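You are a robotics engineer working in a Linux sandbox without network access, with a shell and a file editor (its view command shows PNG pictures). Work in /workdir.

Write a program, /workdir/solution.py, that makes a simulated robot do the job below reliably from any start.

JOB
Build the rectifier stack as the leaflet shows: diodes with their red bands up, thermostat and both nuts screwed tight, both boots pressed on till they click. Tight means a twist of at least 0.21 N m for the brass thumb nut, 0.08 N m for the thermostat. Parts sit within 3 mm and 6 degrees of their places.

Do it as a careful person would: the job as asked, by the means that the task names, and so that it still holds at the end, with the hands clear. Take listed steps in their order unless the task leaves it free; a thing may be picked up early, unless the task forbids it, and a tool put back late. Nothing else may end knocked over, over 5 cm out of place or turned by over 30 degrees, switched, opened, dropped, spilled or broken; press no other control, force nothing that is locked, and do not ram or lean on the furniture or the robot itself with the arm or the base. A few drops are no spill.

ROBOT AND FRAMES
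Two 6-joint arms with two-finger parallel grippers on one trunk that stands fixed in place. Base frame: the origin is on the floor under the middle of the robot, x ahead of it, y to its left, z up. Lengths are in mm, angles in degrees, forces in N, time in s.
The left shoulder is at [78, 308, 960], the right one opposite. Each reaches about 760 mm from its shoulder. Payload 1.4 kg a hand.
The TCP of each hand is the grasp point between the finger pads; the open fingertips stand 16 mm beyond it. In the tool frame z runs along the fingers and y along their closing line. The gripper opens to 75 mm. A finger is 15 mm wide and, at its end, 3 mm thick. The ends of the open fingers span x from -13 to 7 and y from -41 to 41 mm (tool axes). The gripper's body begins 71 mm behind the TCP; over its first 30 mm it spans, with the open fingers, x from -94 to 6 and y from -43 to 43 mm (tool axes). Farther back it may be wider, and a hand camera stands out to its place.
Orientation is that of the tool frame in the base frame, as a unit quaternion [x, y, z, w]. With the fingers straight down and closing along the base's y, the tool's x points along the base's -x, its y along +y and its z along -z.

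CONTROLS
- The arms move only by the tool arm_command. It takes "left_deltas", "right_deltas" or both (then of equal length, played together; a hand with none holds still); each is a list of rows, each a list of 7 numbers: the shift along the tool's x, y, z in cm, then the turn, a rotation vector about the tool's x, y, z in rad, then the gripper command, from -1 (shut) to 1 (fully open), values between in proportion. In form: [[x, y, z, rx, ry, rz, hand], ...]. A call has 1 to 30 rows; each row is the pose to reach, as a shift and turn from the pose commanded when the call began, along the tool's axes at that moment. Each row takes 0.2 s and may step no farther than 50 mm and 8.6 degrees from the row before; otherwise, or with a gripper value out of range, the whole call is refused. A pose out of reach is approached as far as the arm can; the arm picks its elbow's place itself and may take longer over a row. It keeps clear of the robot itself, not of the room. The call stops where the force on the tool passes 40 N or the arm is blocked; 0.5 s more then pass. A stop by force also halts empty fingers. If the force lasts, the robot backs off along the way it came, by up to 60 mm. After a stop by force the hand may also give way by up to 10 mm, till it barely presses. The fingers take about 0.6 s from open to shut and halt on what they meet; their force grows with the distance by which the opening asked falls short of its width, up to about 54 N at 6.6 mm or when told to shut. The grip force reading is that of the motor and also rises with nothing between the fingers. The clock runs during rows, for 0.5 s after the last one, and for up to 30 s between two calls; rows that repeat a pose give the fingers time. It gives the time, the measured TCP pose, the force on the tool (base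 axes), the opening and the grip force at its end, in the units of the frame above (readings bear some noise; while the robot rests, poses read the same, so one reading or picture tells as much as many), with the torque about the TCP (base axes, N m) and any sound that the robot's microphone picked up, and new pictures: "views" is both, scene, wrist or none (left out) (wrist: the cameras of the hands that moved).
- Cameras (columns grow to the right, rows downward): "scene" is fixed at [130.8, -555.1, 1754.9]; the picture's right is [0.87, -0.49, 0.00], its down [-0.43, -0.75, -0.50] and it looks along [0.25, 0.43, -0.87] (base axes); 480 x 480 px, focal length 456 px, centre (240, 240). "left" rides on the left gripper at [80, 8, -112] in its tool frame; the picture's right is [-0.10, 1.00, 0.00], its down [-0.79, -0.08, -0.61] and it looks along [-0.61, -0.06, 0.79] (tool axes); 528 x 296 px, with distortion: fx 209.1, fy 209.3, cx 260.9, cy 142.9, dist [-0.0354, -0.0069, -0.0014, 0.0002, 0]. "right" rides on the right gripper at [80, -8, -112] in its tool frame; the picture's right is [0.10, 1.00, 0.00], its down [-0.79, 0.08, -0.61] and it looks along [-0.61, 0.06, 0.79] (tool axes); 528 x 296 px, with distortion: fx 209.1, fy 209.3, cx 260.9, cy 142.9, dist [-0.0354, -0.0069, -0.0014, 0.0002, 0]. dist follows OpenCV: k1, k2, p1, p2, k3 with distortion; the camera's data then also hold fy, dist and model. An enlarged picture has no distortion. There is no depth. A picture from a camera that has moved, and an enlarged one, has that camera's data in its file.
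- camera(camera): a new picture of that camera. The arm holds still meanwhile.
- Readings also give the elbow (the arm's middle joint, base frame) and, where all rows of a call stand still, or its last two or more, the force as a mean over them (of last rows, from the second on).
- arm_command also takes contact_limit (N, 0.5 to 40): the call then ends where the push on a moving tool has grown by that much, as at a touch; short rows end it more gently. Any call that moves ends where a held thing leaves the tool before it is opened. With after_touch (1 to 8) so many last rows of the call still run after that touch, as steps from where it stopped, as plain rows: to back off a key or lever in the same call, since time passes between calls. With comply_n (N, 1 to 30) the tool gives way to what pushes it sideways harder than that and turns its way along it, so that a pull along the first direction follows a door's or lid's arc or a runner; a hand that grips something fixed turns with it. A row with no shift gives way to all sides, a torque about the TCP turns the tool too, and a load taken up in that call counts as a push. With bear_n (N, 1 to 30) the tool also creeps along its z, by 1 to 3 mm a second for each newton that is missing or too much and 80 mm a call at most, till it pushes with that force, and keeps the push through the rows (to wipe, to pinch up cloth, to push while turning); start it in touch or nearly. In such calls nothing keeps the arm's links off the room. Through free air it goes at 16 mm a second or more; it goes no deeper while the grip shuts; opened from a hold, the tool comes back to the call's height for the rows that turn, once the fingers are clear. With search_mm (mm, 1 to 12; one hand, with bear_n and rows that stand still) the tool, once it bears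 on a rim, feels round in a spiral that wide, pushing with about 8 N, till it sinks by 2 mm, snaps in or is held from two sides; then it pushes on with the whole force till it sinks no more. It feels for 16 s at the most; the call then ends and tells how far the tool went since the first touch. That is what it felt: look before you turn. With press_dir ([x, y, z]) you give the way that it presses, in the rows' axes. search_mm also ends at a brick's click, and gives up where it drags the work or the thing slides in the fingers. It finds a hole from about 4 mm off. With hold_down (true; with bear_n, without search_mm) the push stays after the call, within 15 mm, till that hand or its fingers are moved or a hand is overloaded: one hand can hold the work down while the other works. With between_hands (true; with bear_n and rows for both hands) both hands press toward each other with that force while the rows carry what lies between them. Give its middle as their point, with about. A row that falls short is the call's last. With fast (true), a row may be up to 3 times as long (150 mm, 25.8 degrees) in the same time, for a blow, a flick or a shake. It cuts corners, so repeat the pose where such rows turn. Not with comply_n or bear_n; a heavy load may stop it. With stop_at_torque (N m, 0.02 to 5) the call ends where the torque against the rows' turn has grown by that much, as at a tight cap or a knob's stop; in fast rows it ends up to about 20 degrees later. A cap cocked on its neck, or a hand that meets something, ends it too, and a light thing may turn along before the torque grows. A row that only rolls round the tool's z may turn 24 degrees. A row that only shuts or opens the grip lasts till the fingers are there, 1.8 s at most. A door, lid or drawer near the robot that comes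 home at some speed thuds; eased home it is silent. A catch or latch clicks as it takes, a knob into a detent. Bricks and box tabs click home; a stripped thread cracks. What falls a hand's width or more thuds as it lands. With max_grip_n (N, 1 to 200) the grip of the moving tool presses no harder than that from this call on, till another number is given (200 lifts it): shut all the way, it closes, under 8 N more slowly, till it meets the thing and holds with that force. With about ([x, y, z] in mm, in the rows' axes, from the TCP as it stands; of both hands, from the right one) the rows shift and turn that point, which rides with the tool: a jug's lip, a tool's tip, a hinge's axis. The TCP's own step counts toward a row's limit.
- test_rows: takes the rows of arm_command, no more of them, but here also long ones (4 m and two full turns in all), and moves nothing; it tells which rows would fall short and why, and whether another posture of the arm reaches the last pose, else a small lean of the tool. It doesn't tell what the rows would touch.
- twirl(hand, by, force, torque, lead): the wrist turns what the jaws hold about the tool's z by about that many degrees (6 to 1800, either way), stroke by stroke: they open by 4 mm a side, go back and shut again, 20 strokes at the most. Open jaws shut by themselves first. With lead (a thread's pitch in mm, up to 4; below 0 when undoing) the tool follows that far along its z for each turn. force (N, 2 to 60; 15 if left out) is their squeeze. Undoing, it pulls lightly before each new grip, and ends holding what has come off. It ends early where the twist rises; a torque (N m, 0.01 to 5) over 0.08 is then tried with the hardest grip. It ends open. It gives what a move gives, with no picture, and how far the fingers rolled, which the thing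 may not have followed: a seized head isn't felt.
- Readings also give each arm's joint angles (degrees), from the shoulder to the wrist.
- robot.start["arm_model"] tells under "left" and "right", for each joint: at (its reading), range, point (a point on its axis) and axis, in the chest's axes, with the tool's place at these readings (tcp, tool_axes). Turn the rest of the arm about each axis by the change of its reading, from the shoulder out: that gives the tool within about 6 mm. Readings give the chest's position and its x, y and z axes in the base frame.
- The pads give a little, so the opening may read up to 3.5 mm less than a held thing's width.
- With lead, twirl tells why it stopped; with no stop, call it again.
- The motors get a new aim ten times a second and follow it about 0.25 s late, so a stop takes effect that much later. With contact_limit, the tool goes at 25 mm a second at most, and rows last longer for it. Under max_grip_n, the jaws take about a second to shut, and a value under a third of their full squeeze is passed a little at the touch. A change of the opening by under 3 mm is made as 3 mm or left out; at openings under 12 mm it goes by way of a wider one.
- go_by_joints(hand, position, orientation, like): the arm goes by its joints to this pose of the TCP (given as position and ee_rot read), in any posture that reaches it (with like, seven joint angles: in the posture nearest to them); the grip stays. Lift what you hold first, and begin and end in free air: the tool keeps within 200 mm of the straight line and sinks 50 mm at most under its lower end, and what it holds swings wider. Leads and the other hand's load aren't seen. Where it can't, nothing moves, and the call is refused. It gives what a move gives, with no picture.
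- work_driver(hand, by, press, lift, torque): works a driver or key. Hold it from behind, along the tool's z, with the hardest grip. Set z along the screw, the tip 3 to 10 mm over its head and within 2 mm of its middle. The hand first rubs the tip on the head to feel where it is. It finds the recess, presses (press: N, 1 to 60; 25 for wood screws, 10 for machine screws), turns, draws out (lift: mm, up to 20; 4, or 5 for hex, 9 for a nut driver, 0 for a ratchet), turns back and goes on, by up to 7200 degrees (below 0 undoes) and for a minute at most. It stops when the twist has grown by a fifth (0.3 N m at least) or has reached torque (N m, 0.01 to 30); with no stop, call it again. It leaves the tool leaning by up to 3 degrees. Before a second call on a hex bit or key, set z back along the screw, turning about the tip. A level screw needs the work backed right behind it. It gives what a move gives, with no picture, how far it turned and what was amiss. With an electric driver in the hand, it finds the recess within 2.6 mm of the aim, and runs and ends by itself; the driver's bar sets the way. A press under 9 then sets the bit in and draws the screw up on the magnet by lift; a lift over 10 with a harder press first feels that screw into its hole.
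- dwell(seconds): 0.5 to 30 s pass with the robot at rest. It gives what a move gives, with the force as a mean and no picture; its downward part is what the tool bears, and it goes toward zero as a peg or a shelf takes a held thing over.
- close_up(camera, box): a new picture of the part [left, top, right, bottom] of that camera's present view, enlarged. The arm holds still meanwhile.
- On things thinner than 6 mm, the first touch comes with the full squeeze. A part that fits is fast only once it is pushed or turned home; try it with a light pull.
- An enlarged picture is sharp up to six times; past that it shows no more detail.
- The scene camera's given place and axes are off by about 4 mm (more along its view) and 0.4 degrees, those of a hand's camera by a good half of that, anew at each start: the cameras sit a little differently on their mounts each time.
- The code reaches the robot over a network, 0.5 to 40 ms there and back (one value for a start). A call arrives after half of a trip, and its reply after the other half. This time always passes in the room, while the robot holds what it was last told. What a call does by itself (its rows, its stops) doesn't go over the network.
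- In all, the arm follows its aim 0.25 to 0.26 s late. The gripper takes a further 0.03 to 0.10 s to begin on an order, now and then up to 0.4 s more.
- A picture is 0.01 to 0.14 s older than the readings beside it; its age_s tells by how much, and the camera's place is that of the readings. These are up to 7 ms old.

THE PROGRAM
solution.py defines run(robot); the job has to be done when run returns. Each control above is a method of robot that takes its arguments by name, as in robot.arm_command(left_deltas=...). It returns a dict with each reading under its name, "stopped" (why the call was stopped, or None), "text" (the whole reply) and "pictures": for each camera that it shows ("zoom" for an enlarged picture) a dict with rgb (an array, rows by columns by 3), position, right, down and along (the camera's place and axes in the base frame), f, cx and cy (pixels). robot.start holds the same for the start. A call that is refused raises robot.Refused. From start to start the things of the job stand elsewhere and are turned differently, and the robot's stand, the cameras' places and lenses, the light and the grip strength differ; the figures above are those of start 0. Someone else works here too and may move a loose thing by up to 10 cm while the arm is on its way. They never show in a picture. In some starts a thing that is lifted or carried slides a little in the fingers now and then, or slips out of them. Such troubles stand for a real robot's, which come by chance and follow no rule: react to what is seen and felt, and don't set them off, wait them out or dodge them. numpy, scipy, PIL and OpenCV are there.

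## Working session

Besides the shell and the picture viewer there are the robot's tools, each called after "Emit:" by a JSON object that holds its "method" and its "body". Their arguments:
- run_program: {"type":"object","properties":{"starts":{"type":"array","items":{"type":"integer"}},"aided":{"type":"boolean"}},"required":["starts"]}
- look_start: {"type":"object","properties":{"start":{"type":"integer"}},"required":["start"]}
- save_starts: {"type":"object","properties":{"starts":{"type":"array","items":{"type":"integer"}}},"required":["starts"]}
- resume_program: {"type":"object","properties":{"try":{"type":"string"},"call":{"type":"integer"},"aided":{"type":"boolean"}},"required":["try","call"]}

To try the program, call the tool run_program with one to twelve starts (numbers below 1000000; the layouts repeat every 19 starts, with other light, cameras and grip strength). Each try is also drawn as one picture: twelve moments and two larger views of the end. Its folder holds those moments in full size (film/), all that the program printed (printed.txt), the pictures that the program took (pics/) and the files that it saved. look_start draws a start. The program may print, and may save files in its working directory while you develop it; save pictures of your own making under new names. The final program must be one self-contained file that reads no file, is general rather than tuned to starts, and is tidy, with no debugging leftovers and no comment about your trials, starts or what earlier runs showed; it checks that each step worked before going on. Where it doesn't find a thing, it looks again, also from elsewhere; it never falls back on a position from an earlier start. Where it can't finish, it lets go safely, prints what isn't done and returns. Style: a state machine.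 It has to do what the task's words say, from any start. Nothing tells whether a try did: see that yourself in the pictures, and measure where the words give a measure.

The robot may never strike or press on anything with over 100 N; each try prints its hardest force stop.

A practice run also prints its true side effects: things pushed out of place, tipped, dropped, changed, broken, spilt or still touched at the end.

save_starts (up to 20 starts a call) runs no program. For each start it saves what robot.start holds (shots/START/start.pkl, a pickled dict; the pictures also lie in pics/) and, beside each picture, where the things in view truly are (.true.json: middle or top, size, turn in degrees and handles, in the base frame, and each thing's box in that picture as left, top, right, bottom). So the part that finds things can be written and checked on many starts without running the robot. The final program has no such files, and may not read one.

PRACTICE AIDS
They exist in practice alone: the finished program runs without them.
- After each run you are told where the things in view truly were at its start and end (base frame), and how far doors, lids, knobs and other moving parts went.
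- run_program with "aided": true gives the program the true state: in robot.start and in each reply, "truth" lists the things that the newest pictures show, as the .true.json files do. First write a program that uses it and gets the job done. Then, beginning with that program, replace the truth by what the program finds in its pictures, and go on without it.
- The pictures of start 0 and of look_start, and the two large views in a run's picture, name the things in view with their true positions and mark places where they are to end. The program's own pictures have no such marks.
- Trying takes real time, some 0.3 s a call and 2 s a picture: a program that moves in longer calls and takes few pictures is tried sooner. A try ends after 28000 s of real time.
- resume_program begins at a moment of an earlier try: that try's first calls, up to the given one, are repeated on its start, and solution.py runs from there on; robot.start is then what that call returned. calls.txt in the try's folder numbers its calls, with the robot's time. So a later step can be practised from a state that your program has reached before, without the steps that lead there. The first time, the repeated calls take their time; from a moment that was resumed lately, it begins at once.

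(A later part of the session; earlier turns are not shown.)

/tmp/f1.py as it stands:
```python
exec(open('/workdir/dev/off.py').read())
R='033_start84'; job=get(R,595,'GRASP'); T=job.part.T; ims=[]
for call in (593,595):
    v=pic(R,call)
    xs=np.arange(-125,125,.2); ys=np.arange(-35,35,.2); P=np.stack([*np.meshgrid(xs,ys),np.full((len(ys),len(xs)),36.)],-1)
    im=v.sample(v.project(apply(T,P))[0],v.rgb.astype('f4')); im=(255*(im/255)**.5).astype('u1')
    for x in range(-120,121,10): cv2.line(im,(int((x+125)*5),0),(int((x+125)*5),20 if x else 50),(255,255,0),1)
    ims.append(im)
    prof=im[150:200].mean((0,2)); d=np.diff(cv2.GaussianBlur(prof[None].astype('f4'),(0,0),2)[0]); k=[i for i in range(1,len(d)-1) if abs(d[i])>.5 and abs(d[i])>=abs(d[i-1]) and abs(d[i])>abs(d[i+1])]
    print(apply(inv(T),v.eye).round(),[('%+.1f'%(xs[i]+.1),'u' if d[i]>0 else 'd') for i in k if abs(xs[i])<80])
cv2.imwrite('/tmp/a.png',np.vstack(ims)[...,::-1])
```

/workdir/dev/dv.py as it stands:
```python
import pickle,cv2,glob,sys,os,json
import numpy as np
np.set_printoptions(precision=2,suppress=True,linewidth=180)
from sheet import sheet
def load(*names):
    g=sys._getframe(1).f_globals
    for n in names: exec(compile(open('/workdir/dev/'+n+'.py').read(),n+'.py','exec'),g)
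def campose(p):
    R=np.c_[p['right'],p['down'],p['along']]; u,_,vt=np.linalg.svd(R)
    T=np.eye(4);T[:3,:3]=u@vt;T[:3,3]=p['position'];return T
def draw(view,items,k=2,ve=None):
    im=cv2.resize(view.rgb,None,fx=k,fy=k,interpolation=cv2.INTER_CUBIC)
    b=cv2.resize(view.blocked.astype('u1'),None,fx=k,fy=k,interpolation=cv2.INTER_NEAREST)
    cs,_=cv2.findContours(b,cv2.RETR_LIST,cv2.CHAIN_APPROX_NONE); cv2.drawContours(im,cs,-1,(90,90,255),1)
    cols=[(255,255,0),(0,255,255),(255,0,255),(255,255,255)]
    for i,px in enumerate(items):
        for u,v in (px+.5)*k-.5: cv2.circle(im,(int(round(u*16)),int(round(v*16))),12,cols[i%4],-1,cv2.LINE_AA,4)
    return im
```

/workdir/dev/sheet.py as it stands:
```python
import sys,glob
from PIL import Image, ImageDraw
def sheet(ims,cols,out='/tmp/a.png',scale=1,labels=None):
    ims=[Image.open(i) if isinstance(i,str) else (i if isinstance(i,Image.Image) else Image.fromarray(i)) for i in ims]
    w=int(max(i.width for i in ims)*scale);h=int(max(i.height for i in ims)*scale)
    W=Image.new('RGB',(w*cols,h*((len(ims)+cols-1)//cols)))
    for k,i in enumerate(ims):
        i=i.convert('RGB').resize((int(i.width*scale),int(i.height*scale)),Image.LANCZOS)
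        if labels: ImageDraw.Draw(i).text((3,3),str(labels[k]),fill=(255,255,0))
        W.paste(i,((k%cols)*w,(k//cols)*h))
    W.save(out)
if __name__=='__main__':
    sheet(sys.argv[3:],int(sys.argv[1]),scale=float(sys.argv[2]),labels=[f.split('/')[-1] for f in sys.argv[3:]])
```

View /tmp/a.png

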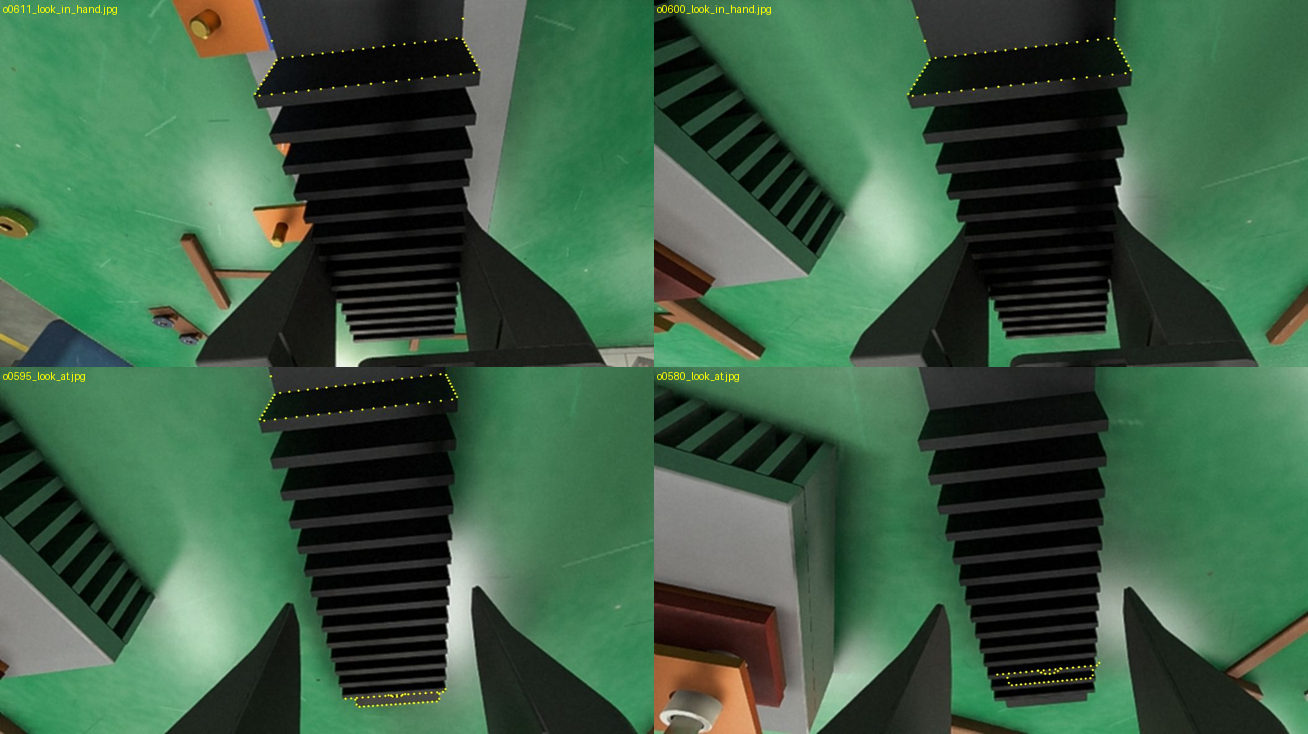

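```bash
cd /workdir/dev; sed -i '2s#.*#import sys; sys.path.insert(0,"/workdir/dev"); from dv import *#' off.py; python3 /tmp/f1.py
```

```text
[-94.   9. 181.] [('-70.7', 'd'), ('-68.7', 'u'), ('-66.5', 'u'), ('-62.1', 'd'), ('-58.3', 'u'), ('-56.7', 'u'), ('-53.1', 'd'), ('-51.5', 'u'), ('-48.9', 'u'), ('-46.7', 'u'), ('-43.3', 'd'), ('-40.3', 'u'), ('-36.9', 'u'), ('-33.3', 'd'), ('-26.9', 'u'), ('-23.3', 'd'), ('-17.1', 'u'), ('-13.3', 'd'), ('-11.7', 'u'), ('-8.7', 'd'), ('-7.3', 'u'), ('-3.3', 'd'), ('+2.7', 'u'), ('+6.7', 'd'), ('+10.9', 'd'), ('+12.5', 'u'), ('+16.7', 'd'), ('+18.5', 'u'), ('+20.3', 'd'), ('+22.3', 'u'), ('+26.7', 'd'), ('+29.1', 'd'), ('+32.3', 'u'), ('+36.7', 'd'), ('+42.1', 'u'), ('+46.5', 'd'), ('+51.9', 'u'), ('+56.5', 'd'), ('+61.7', 'u'), ('+66.7', 'd'), ('+68.7', 'u'), ('+70.9', 'u'), ('+72.3', 'u')]
[-98.   8. 153.] [('-71.9', 'd'), ('-66.1', 'u'), ('-62.7', 'd'), ('-56.1', 'u'), ('-52.9', 'd'), ('-50.7', 'u'), ('-46.3', 'u'), ('-42.9', 'd'), ('-40.9', 'u'), ('-36.3', 'u'), ('-32.9', 'd'), ('-26.5', 'u'), ('-22.9', 'd'), ('-20.5', 'u'), ('-18.9', 'u'), ('-18.1', 'd'), ('-16.5', 'u'), ('-12.9', 'd'), ('-11.3', 'u'), ('-6.7', 'u'), ('-2.9', 'd'), ('+0.1', 'u'), ('+3.1', 'u'), ('+7.1', 'd'), ('+10.3', 'u'), ('+11.5', 'd'), ('+12.9', 'u'), ('+17.1', 'd'), ('+19.5', 'd'), ('+20.9', 'u'), ('+22.9', 'u'), ('+27.1', 'd'), ('+32.5', 'u'), ('+37.1', 'd'), ('+42.5', 'u'), ('+47.1', 'd'), ('+49.3', 'u'), ('+52.3', 'u'), ('+57.1', 'd'), ('+59.1', 'u'), ('+62.1', 'u'), ('+65.7', 'd'), ('+67.5', 'u'), ('+74.3', 'u')]
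```

View /tmp/a.png

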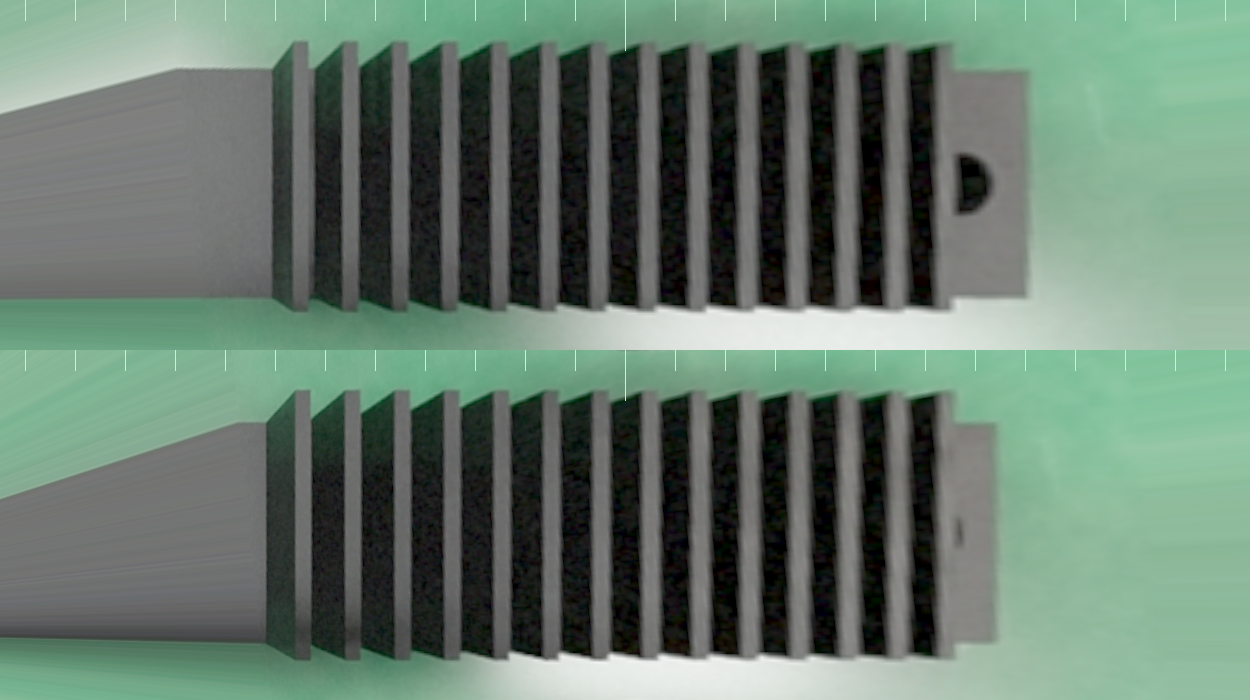

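```bash
cd /workdir; ls; ls dev; wc -l dev/*.py
```

```text
dev
pics
runs
shots
solution.py
start0
arm.py
arm_overhead.py
body.pkl
c1.py
c2.py
c3.py
c4.py
calviews.py
ck_a1.pkl
ck_a2.pkl
ck_a3.pkl
ck_a4.pkl
ck_a5.pkl
ck_a6.pkl
ck_a7.pkl
ck_a8.pkl
ck_a9.pkl
ck_b.pkl
ck_t0.pkl
data.py
dimfit.py
dv.py
e1.py
e2.py
e3.py
e4.py
e5.py
e6.py
ed.py
exp.py
exp_lib.py
fake.py
find.py
fit.py
hand.py
job.py
job_v1.py
kin.py
kin0.py
kin_old.py
layouts.pkl
lg.py
logp.py
m1.py
mk.sh
mkscene.py
mkstate.py
off.py
parts.py
parts0.py
plan.py
q.py
rl.py
sheet.py
start_tmp.pkl
states.pkl
sum.sh
t1.py
t2.py
t3.py
t4.py
t5.py
t6.py
t_base.py
t_body.py
t_body2.py
t_body3.py
t_dims.py
t_find.py
t_fric.py
t_fuse.py
t_kin.py
t_lag.py
t_lay.py
t_m2.py
t_map.py
t_plan.py
tr.sh
trace.py
truths.pkl
worlds.pkl
x1.py
x10.py
x11.py
x12.py
x2.py
x3.py
x4.py
x5.py
x6.py
x7.py
x8.py
x9.py
xlib.py
   167 dev/arm.py
   207 dev/arm_overhead.py
    35 dev/c1.py
    37 dev/c2.py
    14 dev/c3.py
    36 dev/c4.py
    27 dev/calviews.py
    30 dev/data.py
    45 dev/dimfit.py
    18 dev/dv.py
    12 dev/e1.py
    32 dev/e2.py
    23 dev/e3.py
    35 dev/e4.py
    42 dev/e5.py
    16 dev/e6.py
     9 dev/ed.py
    13 dev/exp.py
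    45 dev/exp_lib.py
    22 dev/fake.py
   274 dev/find.py
   318 dev/fit.py
   208 dev/hand.py
   714 dev/job.py
   613 dev/job_v1.py
   141 dev/kin.py
    19 dev/kin0.py
   123 dev/kin_old.py
     7 dev/lg.py
    11 dev/logp.py
    18 dev/m1.py
    11 dev/mkscene.py
    14 dev/mkstate.py
    25 dev/off.py
   146 dev/parts.py
    12 dev/parts0.py
   562 dev/plan.py
    10 dev/q.py
    14 dev/rl.py
    13 dev/sheet.py
    16 dev/t1.py
    38 dev/t2.py
     5 dev/t3.py
     6 dev/t4.py
    36 dev/t5.py
    25 dev/t6.py
     9 dev/t_base.py
    20 dev/t_body.py
    14 dev/t_body2.py
    14 dev/t_body3.py
    68 dev/t_dims.py
    19 dev/t_find.py
    37 dev/t_fric.py
    22 dev/t_fuse.py
    16 dev/t_kin.py
    17 dev/t_lag.py
    22 dev/t_lay.py
    13 dev/t_m2.py
    13 dev/t_map.py
    36 dev/t_plan.py
   106 dev/trace.py
    16 dev/x1.py
    16 dev/x10.py
    19 dev/x11.py
    28 dev/x12.py
    22 dev/x2.py
    14 dev/x3.py
    19 dev/x4.py
    15 dev/x5.py
    49 dev/x6.py
    42 dev/x7.py
    24 dev/x8.py
    17 dev/x9.py
   113 dev/xlib.py
  5064 total
```

```bash
cd /workdir/dev; cat job.py
```

```text
# --------------------------------------------------------- the state machine

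MATES = {DIODE: LOCATOR, BLUE_BOOT: LOWER_BAR, RED_BOOT: UPPER_BAR}
SLEEVE_TOP = PLATE_Z + 36
BASE_CORNERS = np.r_[grid((-120, 120), (-70, 70), 0), grid((-120, 120), (-70, 70), PLATE_Z), grid((-STUD_X, STUD_X), (0,), STUD_TOP)]
STUD_GRIP = round_grip(4, (PLATE_Z + 27, 8))
LOOSE_RISE = {THERMOSTAT: 3, NUT: 9, BLUE_BOOT: 4, RED_BOOT: 4}
SCREW_GRIP_N = {THERMOSTAT: 40, NUT: 200}
TIGHT_NM = {THERMOSTAT: 0.15, NUT: 0.29}


class State(Enum):
    FIND_BASE = auto()
    CALIBRATE = auto()
    SURVEY = auto()
    SITE_BASE = auto()
    TOW = auto()
    CHOOSE_PART = auto()
    PLAN = auto()
    INSPECT = auto()
    SEARCH = auto()
    RAKE = auto()
    GRASP = auto()
    DRAG = auto()
    CARRY = auto()
    SET_DOWN = auto()
    ALIGN = auto()
    INSERT = auto()
    LOWER = auto()
    VERIFY = auto()
    SCREW = auto()
    PRESS = auto()
    RECOVER = auto()
    FINISH = auto()
    DONE = auto()


def turned(T, centre, degrees):
    return twist(T, np.r_[0, 0, 0, 0, 0, np.radians(degrees)], centre)


def ledges(kind, place):
    """The heights above its place at which a part can be caught on its way down."""
    return [entry_rise(kind, place)] + ([SLEEVE_TOP - place[2, 3]] if kind.radius is None else [])


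def rise_of(kind, T, goal):
    """How far above its goal a part is: a long one at its higher end."""
    return apply(inv(goal) @ T, grid((0,) if kind.radius else (-STUD_X, STUD_X), (0,), 0))[:, 2].max()


class Job:
    """The state machine: each state is the method of its name, which gives the next state."""

    def __init__(self, robot):
        self.robot = robot
        self.arms = [Arm(robot, hand) for hand in SIDE]
        self.scene = Scene()
        self.rng = np.random.default_rng(1)
        self.steps = list(STEPS)
        self.tries = Counter()
        self.views, self.sweeps = [], 0
        self.sited, self.pull, self.tow_way = False, None, []
        self.part = self.move = self.seated = self.trouble = None
        self.banned, self.ledges = [], []
        self.just_seen = self.fastened = False

    def run(self, state=State.FIND_BASE):
        while state is not State.DONE:
            state = self.step(state)

    def step(self, state):
        try:
            return getattr(self, state.name.lower())()
        except (Trouble, self.robot.Refused) as trouble:
            self.trouble = str(trouble)
            return State.DONE if state is State.FINISH else State.RECOVER

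    def again(self, what, limit):
        """Count a try at something within the step at hand; False once there have been too many."""
        self.tries[what] += 1
        return self.tries[what] <= limit

    @property
    def arm(self):
        return self.move.arm

    @property
    def place(self):
        return self.steps[0][1]

    @property
    def goal(self):
        return self.scene.base.T @ self.place

    # ---- moving

    def travel(self, arm, tool):
        for other in self.arms:
            if other is not arm and apart(other.aim, polar_pose(other.hand, 72, 260, 1000))[0] > 30:
                self.park(other)
        self.follow_route(arm, tool)

    def follow_route(self, arm, tool):
        arm.anchor()
        stopped = arm.run(self.scene.route(arm, tool, None if arm.hold is None else self.part))
        if stopped:
            raise Trouble(stopped)
        arm.anchor()

    def park(self, arm):
        tool = polar_pose(arm.hand, 72, 260, 1000)
        if arm.tool[2, 3] < 930 and self.scene.things:
            self.follow_route(arm, tool)
        else:
            arm.swing(tool)

    def let_go(self, arm, opening, height=HOVER):
        arm.grip(opening)
        arm.hold = None
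        arm.rise(height)
        arm.anchor()

    # ---- looking

    def sweep(self):
        """Views of the whole table, each time from somewhat other places."""
        views, by = [], (0, 11, -7)[self.sweeps % 3]
        self.sweeps += 1
        for arm in self.arms:
            self.park(arm)
        for arm in self.arms:
            arm.opening = 0
            for tool in ([polar_pose(arm.hand, a + by, 250, 1000) for a in (50, 20, -10, -40)]
                         + [polar_pose(arm.hand, a + by, 425, 960, 7) for a in (-44, -22, 0, 22, 44)]):
                arm.swing(tool)
                views.append(arm.picture(grow=4))
            self.park(arm)
        return views

    def look_at(self, arm, part):
        """Fit a part near where it is taken to lie; True if it shows there."""
        view, others = arm.picture(part.corners, margin=16), self.scene.others(part)
        sigma = (3, 3, 2, 2, 2, 2) if part.kind.radius is None else (3, 3, 1.5, 1 + 4 * part.lying, 1 + 4 * part.lying, 10)
        turns = (0, 30, -30, 180) if part.lying else (0,)
        fit = max((locate([view], part.kind.shape, turned(part.T, part.middle, a), sigma, part.middle, others, 30) for a in turns),
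                  key=lambda f: f.merit)
        T = settled(part.kind, fit.T)
        if max(fit.merit, 0) * colour_score([view], part.look, T, others) < 0.42 ** 2:
            return False
        part.T = T
        return True

    def find(self, views, kinds, low, high):
        """Add to the scene the missing parts of these kinds that show between two corners, on the table or on the stack."""
        scene = self.scene
        corners = scene.base.corners[:, :2]
        areas = [(low, high, TABLE_Z)]
        if self.sited and (low < corners.max(0)).all() and (corners.min(0) < high).all():
            areas += [(corners.min(0), corners.max(0), floor) for floor in scene.floors()]
        for area in areas:
            scene.things += find_things(views, {kind: kind.count - len(scene.of(kind)) for kind in kinds}, list(scene.things), *area)

    def look_in_hand(self, view):
        """Fit the held part in the tool's frame; True if it shows between the fingers."""
        arm, shape = self.arm, self.part.kind.shape
        seen = copy.copy(view)
        seen.T = inv(arm.model.fingers)
        pads = np.array([0, 0, 10.0])
        fit = locate([seen], shape, arm.hold, (1.5, 1, 1.5, 2, 3, 2), pads, reach=14)
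        if fit.merit < 0.55:
            rolls = (0, -10, 10, -20, 20) if self.part.kind.radius is None else (0,)
            starts = [twist(arm.hold, np.radians([0, 0, 0, roll, 0, 0]), pads) for roll in rolls[1:]] + [
                twist(arm.hold, np.radians([0, 0, 0, 0, pitch, 0]), pads) for pitch in (0, -12, 12, -25, 25)]
            wide = max((locate([seen], shape, T, (4, 2, 4, 5, 8, 3), pads, reach=45) for T in starts), key=lambda f: f.merit)
            fit = wide if wide.merit > fit.merit + 0.08 else fit
        if fit.merit > 0.3:
            arm.hold = fit.T
        self.part.T = view.T @ arm.model.fingers @ arm.hold
        return fit.merit > 0.3

    def look_at_base(self, views, focus):
        """The base's pose as these views show it, most exact at a point of it. The scene's base follows."""
        base, others = self.scene.base, self.scene.others(self.scene.base)
        pivot = apply(base.T, focus)
        fit = locate(views, BASE.shape, base.T, (2.5, 2.5, 2, 0.4, 0.4, 0.8), pivot, others, 10)
        if fit.merit < 0.5:
            loose = [(thing.kind.shape, thing.T) for thing in self.scene.loose]
            wide = locate(views, BASE.shape, base.T, (30, 30, 2, 0.4, 0.4, 10), pivot, loose, 90, (0, -4, 4, -9, 9, -15, 15))
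            fit = max(fit, wide, key=lambda f: f.merit)
        if fit.merit < 0.3:
            raise Trouble('the lower heat sink is not where it was')
        self.scene.move_base(levelled(fit.T, focus))
        return fit.T

    def look_at_place(self, arm, points):
        """A close view of some points at the place in work, and the pose that this place has in it."""
        scene, place = self.scene, self.place
        wide, close = arm.picture(), arm.picture(points, margin=8)
        focus = apply(inv(scene.base.T), points.mean(0))
        frame = self.look_at_base([wide, close], focus)
        if self.part.kind in MATES:
            mate = scene.of(MATES[self.part.kind])[0]
            fit = refine([close, wide], mate.kind.shape, frame @ mate.place, (0.8, 0.8, 0.5, 0.3, 0.3, 0.4), apply(frame, focus),
                         scene.others(mate))
            frame = fit.T @ inv(mate.place) if fit.share > 0.4 else frame
        return close, frame @ place

    # ---- states: getting to know the table

    def find_base(self):
        self.views = self.sweep()
        T = find_base(self.views)
        if T is None:
            return State.FIND_BASE if self.again('find base', 2) else self.give_up('the lower heat sink was not found')
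        self.scene.things = [Thing(BASE, T)]
        return State.CALIBRATE

    def calibrate(self):
        calibration = Calibration({arm.hand: arm.model for arm in self.arms}, self.scene.base.T)
        for arm in self.arms:
            options, good = base_view_poses(arm, calibration.base, self.rng), 0
            for _ in range(min(len(options), 14)):
                tool, _ = options.pop(int(np.argmax([calibration.gain(arm.hand, T, noise) for T, noise in options])))
                arm.swing(tool)
                doubt, top = calibration.doubt(arm.hand, arm.read()), calibration.top()
                view = arm.picture(apply(calibration.base, BASE_CORNERS), margin=10 + 2 * doubt[:3].max(), grow=4)
                reach = np.clip(2.5 * min(doubt[:3].max(), 25) * view.f / np.linalg.norm(view.eye - top), 6, 80)
                fit = locate([view], BASE.shape, calibration.base, np.minimum(2 * doubt, np.repeat([40, 8], 3)), top,
                             reach=reach, turns=(0,) if doubt[5] < 1 else (-6, -3, 0, 3, 6))
                self.views.append(view)
                if fit.share > 0.6:
                    calibration.add(arm.hand, view, fit)
                    good += 1
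                if good == 9:
                    break
            if good < 4:
                self.park(arm)
                return State.FIND_BASE if self.again('find base', 2) else self.give_up('the cameras could not be calibrated')
            self.measure_fingers(arm)
            self.park(arm)
        self.scene.base.T = calibration.base
        for view in self.views:
            view.T, view.colours = view.arm.model.camera(view.read), {}
        for arm in self.arms:
            arm.balance = white_balance([view for view in self.views if view.arm is arm], calibration.base)
        return State.SURVEY

    def measure_fingers(self, arm):
        """Where the fingertips are in the camera's frame."""
        arm.swing(polar_pose(arm.hand, 0, 300, 940, -10))
        shapes = {}
        for opening in (70, 20):
            gap = arm.grip(opening)
            view = arm.picture(apply(arm.tool, [(6, -45, 16), (6, 45, 16), (6, 0, -15)]))
            view.T, view.blocked[:] = arm.model.mount, False
            shapes[view] = finger_shape(gap)
        fit = locate(list(shapes), shapes, np.eye(4), (3, 3, 3, 0.2, 0.2, 0.2), np.array([6, 0, 10.0]), reach=24)
        if fit.share > 0.35:
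            arm.model.fingers = inv(arm.model.mount) @ fit.T @ pose(None, (-0.9, 0, 2.3))

    def survey(self):
        scene = self.scene
        views, self.views = self.views or self.sweep(), []
        scene.things = [thing for thing in scene.things if thing not in scene.loose]
        if self.sweeps > 1:
            try:
                self.look_at_base(best_views(views, apply(scene.base.T, BASE_CORNERS), (), 3), (0, 0, PLATE_Z))
            except Trouble:
                T = find_base(views)
                if T is None:
                    raise
                scene.move_base(T)
        self.find(views, LOOSE_KINDS, MAP_LOW, MAP_HIGH)
        scene.add_washer_rest()
        scene.map_mat(views)
        self.part = None
        return State.SITE_BASE

    # ---- states: bringing the base within easy reach

    def site_base(self):
        if not self.sited and self.again('site', 12):
            self.pull, self.tow_way, in_the_way = plan_tow(self.scene, self.arms)
            if in_the_way:
                self.part, self.banned = in_the_way[0], []
                return State.PLAN
            if self.pull:
                return State.TOW
        if not self.sited:
            self.sited, self.tow_way = True, []
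            self.tries.clear()
        return State.CHOOSE_PART

    def tow(self):
        scene, (side, shift), self.part = self.scene, self.pull, None
        stud = np.array([side * STUD_X, 0, 0])
        tools = shifted((spins(NUT)[:, None] @ STUD_GRIP.poses).reshape(-1, 4, 4), apply(scene.base.T, stud))
        after = copy.copy(scene)
        after.things = [thing for thing in scene.things if thing.kind is not BASE] + [Thing(BASE, towed(scene.base.T, side, shift)[-1])]
        costs = [scene.hand_cost(arm, tools, STUD_GRIP.opening, [], 50) + after.hand_cost(arm, shifted(tools, shift), STUD_GRIP.opening, [], 50)
                 for arm in self.arms]
        k, g = np.unravel_index(np.argmin(costs), np.shape(costs))
        if not np.isfinite(costs[k][g]):
            self.tries['site'] = 99
            return State.SITE_BASE
        arm, tool = self.arms[k], tools[g]
        arm.opening = STUD_GRIP.opening
        self.travel(arm, shifted(tool, 50 * UP))
        before = apply(scene.base.T, stud)
        error = apply(self.look_at_base([arm.picture()], stud + STUD_TOP * UP), stud) - before
        if np.linalg.norm(error) > 15:
            return State.SURVEY
        tool = shifted(tool, error)
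        if arm.line(tool, 10):
            raise Trouble('the hand met something on its way to a stud')
        if abs(arm.grip(0, max_grip_n=30) - STUD_GRIP.width) < 3:
            arm.line(shifted(tool, shift + 6 * unit(shift)), 8)
            arm.line(shifted(arm.aim, -4 * unit(shift)), 4)
            scene.move_base(towed(scene.base.T, side, (arm.tool[:3, 3] - tool[:3, 3]) * (1, 1, 0))[-1])
        self.let_go(arm, STUD_GRIP.opening, 50)
        self.travel(arm, self.overview(arm, apply(scene.base.T, [0, 0, 0])))
        self.look_at_base([arm.picture()], stud + PLATE_Z * UP)
        return State.SITE_BASE

    def overview(self, arm, point):
        """A high tool pose from which the camera sees the table round a point."""
        away = (point - arm_base(arm.hand))[:2]
        azimuth = np.degrees(np.arctan2(away[1], away[0])) * arm.side
        return polar_pose(arm.hand, np.clip(azimuth, -55, 70), np.clip(np.linalg.norm(away) - 20, 240, 450), 930, 0)

    # ---- states: fetching a part

    def choose_part(self):
        if not self.steps:
            return State.FINISH
        kind = self.steps[0][0]
        options = sorted((thing for thing in self.scene.of(kind) if not thing.built), key=lambda thing: apart(thing.T, self.goal)[0])
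        if not options:
            return State.SURVEY if self.again('survey', 3) else self.give_up('no %s was found' % kind.name)
        self.part, self.banned = options[self.tries['no way'] % len(options)], []
< truncated lines 343-404 >
...ddle[:2] - 170, middle[:2] + 170)
        found = [thing for thing in scene.things if thing not in known]
        if not found:
            self.part = None
            return State.SURVEY
        self.part = min(found, key=lambda thing: np.linalg.norm(thing.middle - middle))
        if np.linalg.norm(self.part.middle - middle) > 10:
            self.banned = []
        return State.PLAN if self.sited else State.SITE_BASE

    def rake(self):
        """Draw the part nearer under a fingertip, which the wrist bears down."""
        arm, move, part = self.arm, self.move, self.part
        shift = (move.target[:3, 3] - part.T[:3, 3]) * (1, 1, 0)
        pressing = [arm.model.nodded(shifted(move.tool, share * shift), 6) for share in np.linspace(0, 1, 5)]
        if not arm.line(move.tool, 8) and not arm.line(pressing[0], 4):
            arm.run(arm.rows(pressing, 4))
            arm.line(shifted(move.tool, shift), 4)
            part.T = shifted(part.T, shift)
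        self.let_go(arm, 0)
        self.banned = []
        return State.SEARCH

    def grasp(self):
        arm, move, part = self.arm, self.move, self.part
        arm.lags = [np.zeros(6)]
        for height, step in ((5, 10), (0, 4)):
            arm.note_lag()
            tool = shifted(move.tool, height * UP)
            missed = arm.line(arm.toward(tool), step) or apart(arm.tool, tool)[0] > 3.5 + height / 2
            if missed:
                break
        error = apply(inv(move.tool), arm.tool[:3, 3])
        if missed or not self.fits_grip(arm.grip(0, max_grip_n=30 if part.kind.radius else 200)):
            self.banned.append(move.tool)
            self.let_go(arm, move.grip.opening)
            return State.PLAN
        arm.hold = shifted(inv(move.tool) @ part.T, -error * (1, 0, 1))
        if move.purpose == 'drag':
            return State.DRAG
        if arm.rise(30, 8) or not self.fits_grip(arm.gap):
            raise Trouble('the %s did not come up' % part.kind.name)
        return State.CARRY

    def fits_grip(self, gap):
        return -5 < gap - self.move.grip.width < 3.5

    def drag(self):
        arm, move, part = self.arm, self.move, self.part
        shift = (move.target[:3, 3] - part.T[:3, 3]) * (1, 1, 0)
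        start = arm.tool
        arm.line(shifted(arm.aim, shift + UP), 6)
        part.T = shifted(part.T, (arm.tool[:3, 3] - start[:3, 3]) * (1, 1, 0))
        self.let_go(arm, move.grip.opening)
        self.banned = []
        return State.SEARCH

    def carry(self):
        arm, move, part = self.arm, self.move, self.part
        self.look_in_hand(arm.picture(Thing(part.kind, arm.tool @ arm.hold).corners, margin=10))
        if move.purpose != 'build':
            return State.SET_DOWN
        self.ledges, self.fastened = ledges(part.kind, self.place), False
        tool, cost = self.best_spin(self.goal, self.ledges[0] + 14)
        if np.isinf(cost):
            move.target = None
            return State.SET_DOWN
        self.travel(arm, shifted(tool, (self.ledges[0] + 14) * UP))
        arm.lags = [np.zeros(6)] if part.kind.radius else []
        arm.note_lag()
        self.tries['tap'] = 0
        return State.ALIGN

    def best_spin(self, target, lift, near=None):
        """Of the tool poses that have the held part at a target, the best or the nearest to another, and its cost."""
        arm, part = self.arm, self.part
        turns = pose(rot(np.radians(np.arange(360))[:, None] * UP)) if near is not None and part.kind.radius else spins(part.kind)
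        tools = target @ turns @ inv(arm.hold)
        if near is not None:
            tools = min(tools, key=lambda T: apart(T, near)[1])[None]
        costs = self.scene.hand_cost(arm, shifted(tools, (self.move.grip.sink + 1.5) * UP), self.move.grip.opening, [part], lift, 20)
        return tools[costs.argmin()], costs.min()

    def release_height(self, tool):
        """How far above a tool pose the fingers keep off what is below them."""
        balls = hand_balls(self.arm.hand, self.move.grip.width + 4)
        heights = np.arange(0, 12, 0.5)
        pts = apply(tool, balls[:, :3]) + heights[:, None, None] * UP
        return heights[np.argmax(self.scene.clearance(pts, balls[:, 3], [self.part]).min(1) > -0.3)]

    def set_down(self):
        """Put the held part on the table: where the move has it go, else at any free place."""
        arm, move, part = self.arm, self.move, self.part
        tool, cost = (None, np.inf) if move.target is None else self.best_spin(move.target, 30)
        if np.isinf(cost):
            poses, prices = relay_poses(self.scene, part, [Thing(BASE, T) for T in self.tow_way])
            options = [(*self.best_spin(T, 30), price + np.linalg.norm(T[:2, 3] - (400, arm.tool[1, 3])) / 100)
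                       for T, price in zip(poses, prices)]
            tool, cost, _ = min(options, key=lambda option: option[1] + option[2], default=(None, np.inf, 0))
        if np.isinf(cost):
            raise Trouble('there is no room to put down the %s' % part.kind.name)
        target = tool @ arm.hold
        self.travel(arm, shifted(tool, 30 * UP))
        self.look_in_hand(arm.picture(Thing(part.kind, arm.tool @ arm.hold).corners, margin=10))
        tool = self.best_spin(target, 30, tool)[0]
        tool = shifted(tool, self.release_height(tool) * UP)
        arm.lags = []
        for height, step in ((5, 10), (-0.7, 2.5)):
            arm.note_lag()
            if arm.line(arm.toward(shifted(tool, height * UP)), step):
                break
        part.T = settled(part.kind, target)
        self.let_go(arm, move.grip.opening)
        self.banned = []
        if not self.look_at(arm, part):
            return State.SEARCH
        return State.PLAN if self.sited else State.SITE_BASE

    # ---- states: building it in

    def align(self):
        """Look at the held part and at what it goes on, and work out where the hand has it in its place."""
        arm, part, ledge = self.arm, self.part, self.ledges[0]
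        if not self.fits_grip(arm.gap):
            raise Trouble('the %s slipped out' % part.kind.name)
        part.T = arm.tool @ arm.hold
        entry = self.goal[:3, 3] + np.outer((ledge, max(ledge - 25, 0)), UP)
        view, goal = self.look_at_place(arm, np.r_[part.corners, entry])
        self.look_in_hand(view)
        self.seated = self.best_spin(goal, ledge, arm.tool)[0]
        distance, angle = apart(arm.tool, shifted(self.seated, self.height() * UP))
        if (distance > 6 or angle > 4) and self.again('align', 8):
            self.hover(ledge + 9)
            return State.ALIGN
        return State.INSERT

    def height(self):
        """How far the hand is above where it has the part in its place."""
        return self.arm.tool[2, 3] - self.seated[2, 3]

    def sink(self, height, step, aside=(0, 0)):
        """Take the held part to a height above its place."""
        stopped = self.arm.line(self.arm.toward(shifted(self.seated, (*aside, height))), step)
        if stopped:
            raise Trouble(stopped)

    def hover(self, height, aside=(0, 0)):
        self.sink(height, 6, aside)
        self.arm.note_lag()

    def insert(self):
        """Tap the part on the next ledge, each time a little elsewhere, till it goes past."""
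        arm, part, ledge = self.arm, self.part, self.ledges[0]
        for _ in range(3 if part.kind.radius else 1):
            if not self.again('tap', 24):
                raise Trouble('the %s does not go on' % part.kind.name)
            count = max(self.tries['tap'] - 2, 0)
            aside = 0.45 * np.sqrt(count) * np.array([np.cos(2.4 * count), np.sin(2.4 * count)])
            self.hover(ledge + 3, aside)
            self.sink(ledge - 5, 2, aside)
            height = self.height()
            if part.kind.radius is None and height < ledge - 2:
                goal = self.seated @ arm.hold
                self.look_in_hand(arm.picture(Thing(part.kind, arm.tool @ arm.hold).corners, margin=8))
                height = rise_of(part.kind, part.T, goal)
            if height < ledge - 2.5:
                self.ledges.pop(0)
                self.seated, self.tries['tap'] = shifted(self.seated, (*aside, 0)), 0
                if not self.ledges:
                    return State.LOWER
                break
        self.hover(self.ledges[0] + 7)
        return State.ALIGN

    def lower(self):
        """Take the part down till it rests or is held up, and let go of it."""
        arm, part = self.arm, self.part
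        end = max(self.release_height(self.seated), LOOSE_RISE.get(part.kind, 0) - 0.5)
        start = self.height()
        for height in np.linspace(start, end, int(max(start - end, 0) / 9) + 2)[1:]:
            self.sink(height, 4)
            if self.height() > height + 3:
                break
        part.T = self.goal
        self.let_go(arm, self.move.grip.width + 9, max(entry_rise(part.kind, self.place) - self.height(), 30))
        return State.VERIFY

    def verify(self):
        """See how the part sits at its place, and choose what it still needs."""
        arm, part, scene = self.arm, self.part, self.scene
        if not self.again('verify', 12):
            return self.give_up('the %s does not sit right' % part.kind.name)
        part.T, part.place, part.built = self.goal, self.place, False
        view, goal = self.look_at_place(arm, np.r_[part.corners, part.corners + 10 * UP])
        others, loose = scene.others(part), 0 if self.fastened else LOOSE_RISE.get(part.kind, 0)
        fit = locate([view], part.kind.shape, shifted(goal, loose * UP), (0.6, 0.6, 2, 1, 1, 0.4), None, others, 10)
        if fit.merit < 0.6:
            rises = (0, 6) + tuple(ledges(part.kind, self.place))
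            wide = max((locate([view], part.kind.shape, shifted(goal, rise * UP), (1.5, 1.5, 5, 5, 5, 1), None, others, 30) for rise in rises),
                       key=lambda f: f.merit)
            fit = wide if wide.merit > fit.merit + 0.1 else fit
        self.check = (fit.merit, colour_score([view], part.look, fit.T, others), (inv(goal) @ fit.T)[:3, 3], rise_of(part.kind, fit.T, goal) - loose,
                      np.degrees(np.arccos(min(goal[:3, 2] @ fit.T[:3, 2], 1))))
        if fit.merit < 0.3:
            return State.SEARCH
        if rise_of(part.kind, fit.T, goal) > loose + 3:
            part.T, self.banned = settled(part.kind, fit.T), []
            return State.PLAN
        part.built = True
        if part.kind in LOOSE_RISE and not self.fastened:
            return State.SCREW if part.kind in TIGHT_NM else State.PRESS
        self.steps.pop(0)
        self.tries.clear()
        self.part = None
        return State.CHOOSE_PART

    def approach(self, arm, tool, grip):
        """Bring an empty hand over a pose at the part in its place; gives that pose as a fresh look has it."""
        if arm is None:
            raise Trouble('no hand gets at the %s' % self.part.kind.name)
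        self.move, arm.opening = Move(arm, grip, tool, None, 'fasten', 0), grip.opening
        before = self.goal
        self.travel(arm, shifted(tool, HOVER * UP))
        return shifted(tool, self.look_at_place(arm, self.part.corners)[1][:3, 3] - before[:3, 3])

    def screw(self):
        """Turn the part stroke by stroke till it holds the twist asked for."""
        kind, grip, tight = self.part.kind, GRIPS[self.part.kind][0], TIGHT_NM[self.part.kind]
        arm, planned, half = plan_strokes(self.scene, self.arms, self.part, self.goal, grip.opening)
        centre = self.goal[:3, 3]
        tool = self.approach(arm, planned, grip)
        centre = centre + tool[:3, 3] - planned[:3, 3]

        def turn(first, last, step):
            angles = np.linspace(first, last, int(abs(last - first) / step) + 2)
            return [arm.model.command(shifted(turned(tool, centre, a), (1 + a / half / 2) * UP)) for a in angles]

        def angle():
            return np.degrees(rotvec(arm.aim[:3, :3] @ tool[:3, :3].T)[2])

        if arm.line(shifted(tool, UP), 8):
            raise Trouble('the hand met something on its way to the %s' % kind.name)
        for _ in range(int(2500 / half)):
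            back = [arm.commanded] + turn(angle(), half, 20)
            arm.play(back + back[-1:] * 4, [grip.width + 9] * (len(back) + 2) + [0, 0], fast=True, max_grip_n=SCREW_GRIP_N[kind])
            if not self.fits_grip(arm.gap):
                raise Trouble('the fingers missed the %s' % kind.name)
            if arm.run(turn(half, -half, 8)[1:], stop_at_torque=0.7 * tight):
                arm.run(turn(angle(), angle() - 14, 4)[1:])
            if abs(arm.torque[2]) > tight:
                self.fastened = True
                self.let_go(arm, grip.width + 9, 30)
                return State.VERIFY
        raise Trouble('the %s does not get tight' % kind.name)

    def press(self):
        """Push the part down with the shut fingertips till it clicks."""
        arm, tool = plan_press(self.scene, self.arms, self.part)
        tool = self.approach(arm, tool, FINGERTIP)
        for height in np.arange(3, -14, -2.5):
            stopped = arm.line(shifted(tool, height * UP), 8 if height == 3 else 2.5)
            self.fastened |= arm.heard('snap')
            if stopped or self.fastened or arm.tool[2, 3] - arm.aim[2, 3] > 9:
                break
        self.let_go(arm, 0, 45)
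        return State.VERIFY

    # ---- states: trouble, and the end

    def give_up(self, reason):
        self.trouble = reason
        return State.FINISH

    def recover(self):
        """Get the hands free and clear, then find out where the part in work is."""
        if not self.again('recover', 8):
            return State.FINISH
        part = self.part
        for arm in self.arms:
            if arm.hold is not None:
                part.T = arm.tool @ arm.hold
                if self.fits_grip(arm.gap):
                    arm.rise(30)
                    self.move.target, self.move.purpose = None, 'relay'
                    return State.SET_DOWN
                arm.hold = None
            if arm.tool[2, 3] < 900:
                self.let_go(arm, self.move.grip.opening if part and self.move else arm.gap + 10, 45)
        if part is None or self.move is None:
            return State.SURVEY
        at_place = part.kind is self.steps[0][0] and np.linalg.norm(part.T[:2, 3] - self.goal[:2, 3]) < 12
        return State.VERIFY if at_place else State.SEARCH

    def finish(self):
        if self.steps:
            print('Stopped: %s.' % self.trouble)
            print('Not done: ' + ', '.join(kind.name for kind, _ in self.steps))
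        else:
            print('The rectifier stack is built.')
        if self.move and self.arm.hold is not None:
            self.move.target = None
            self.step(State.SET_DOWN)
        for arm in self.arms:
            if arm.hold is not None:
                self.let_go(arm, FULL_GAP)
            self.park(arm)
        return State.DONE


def run(robot):
    Job(robot).run()
```

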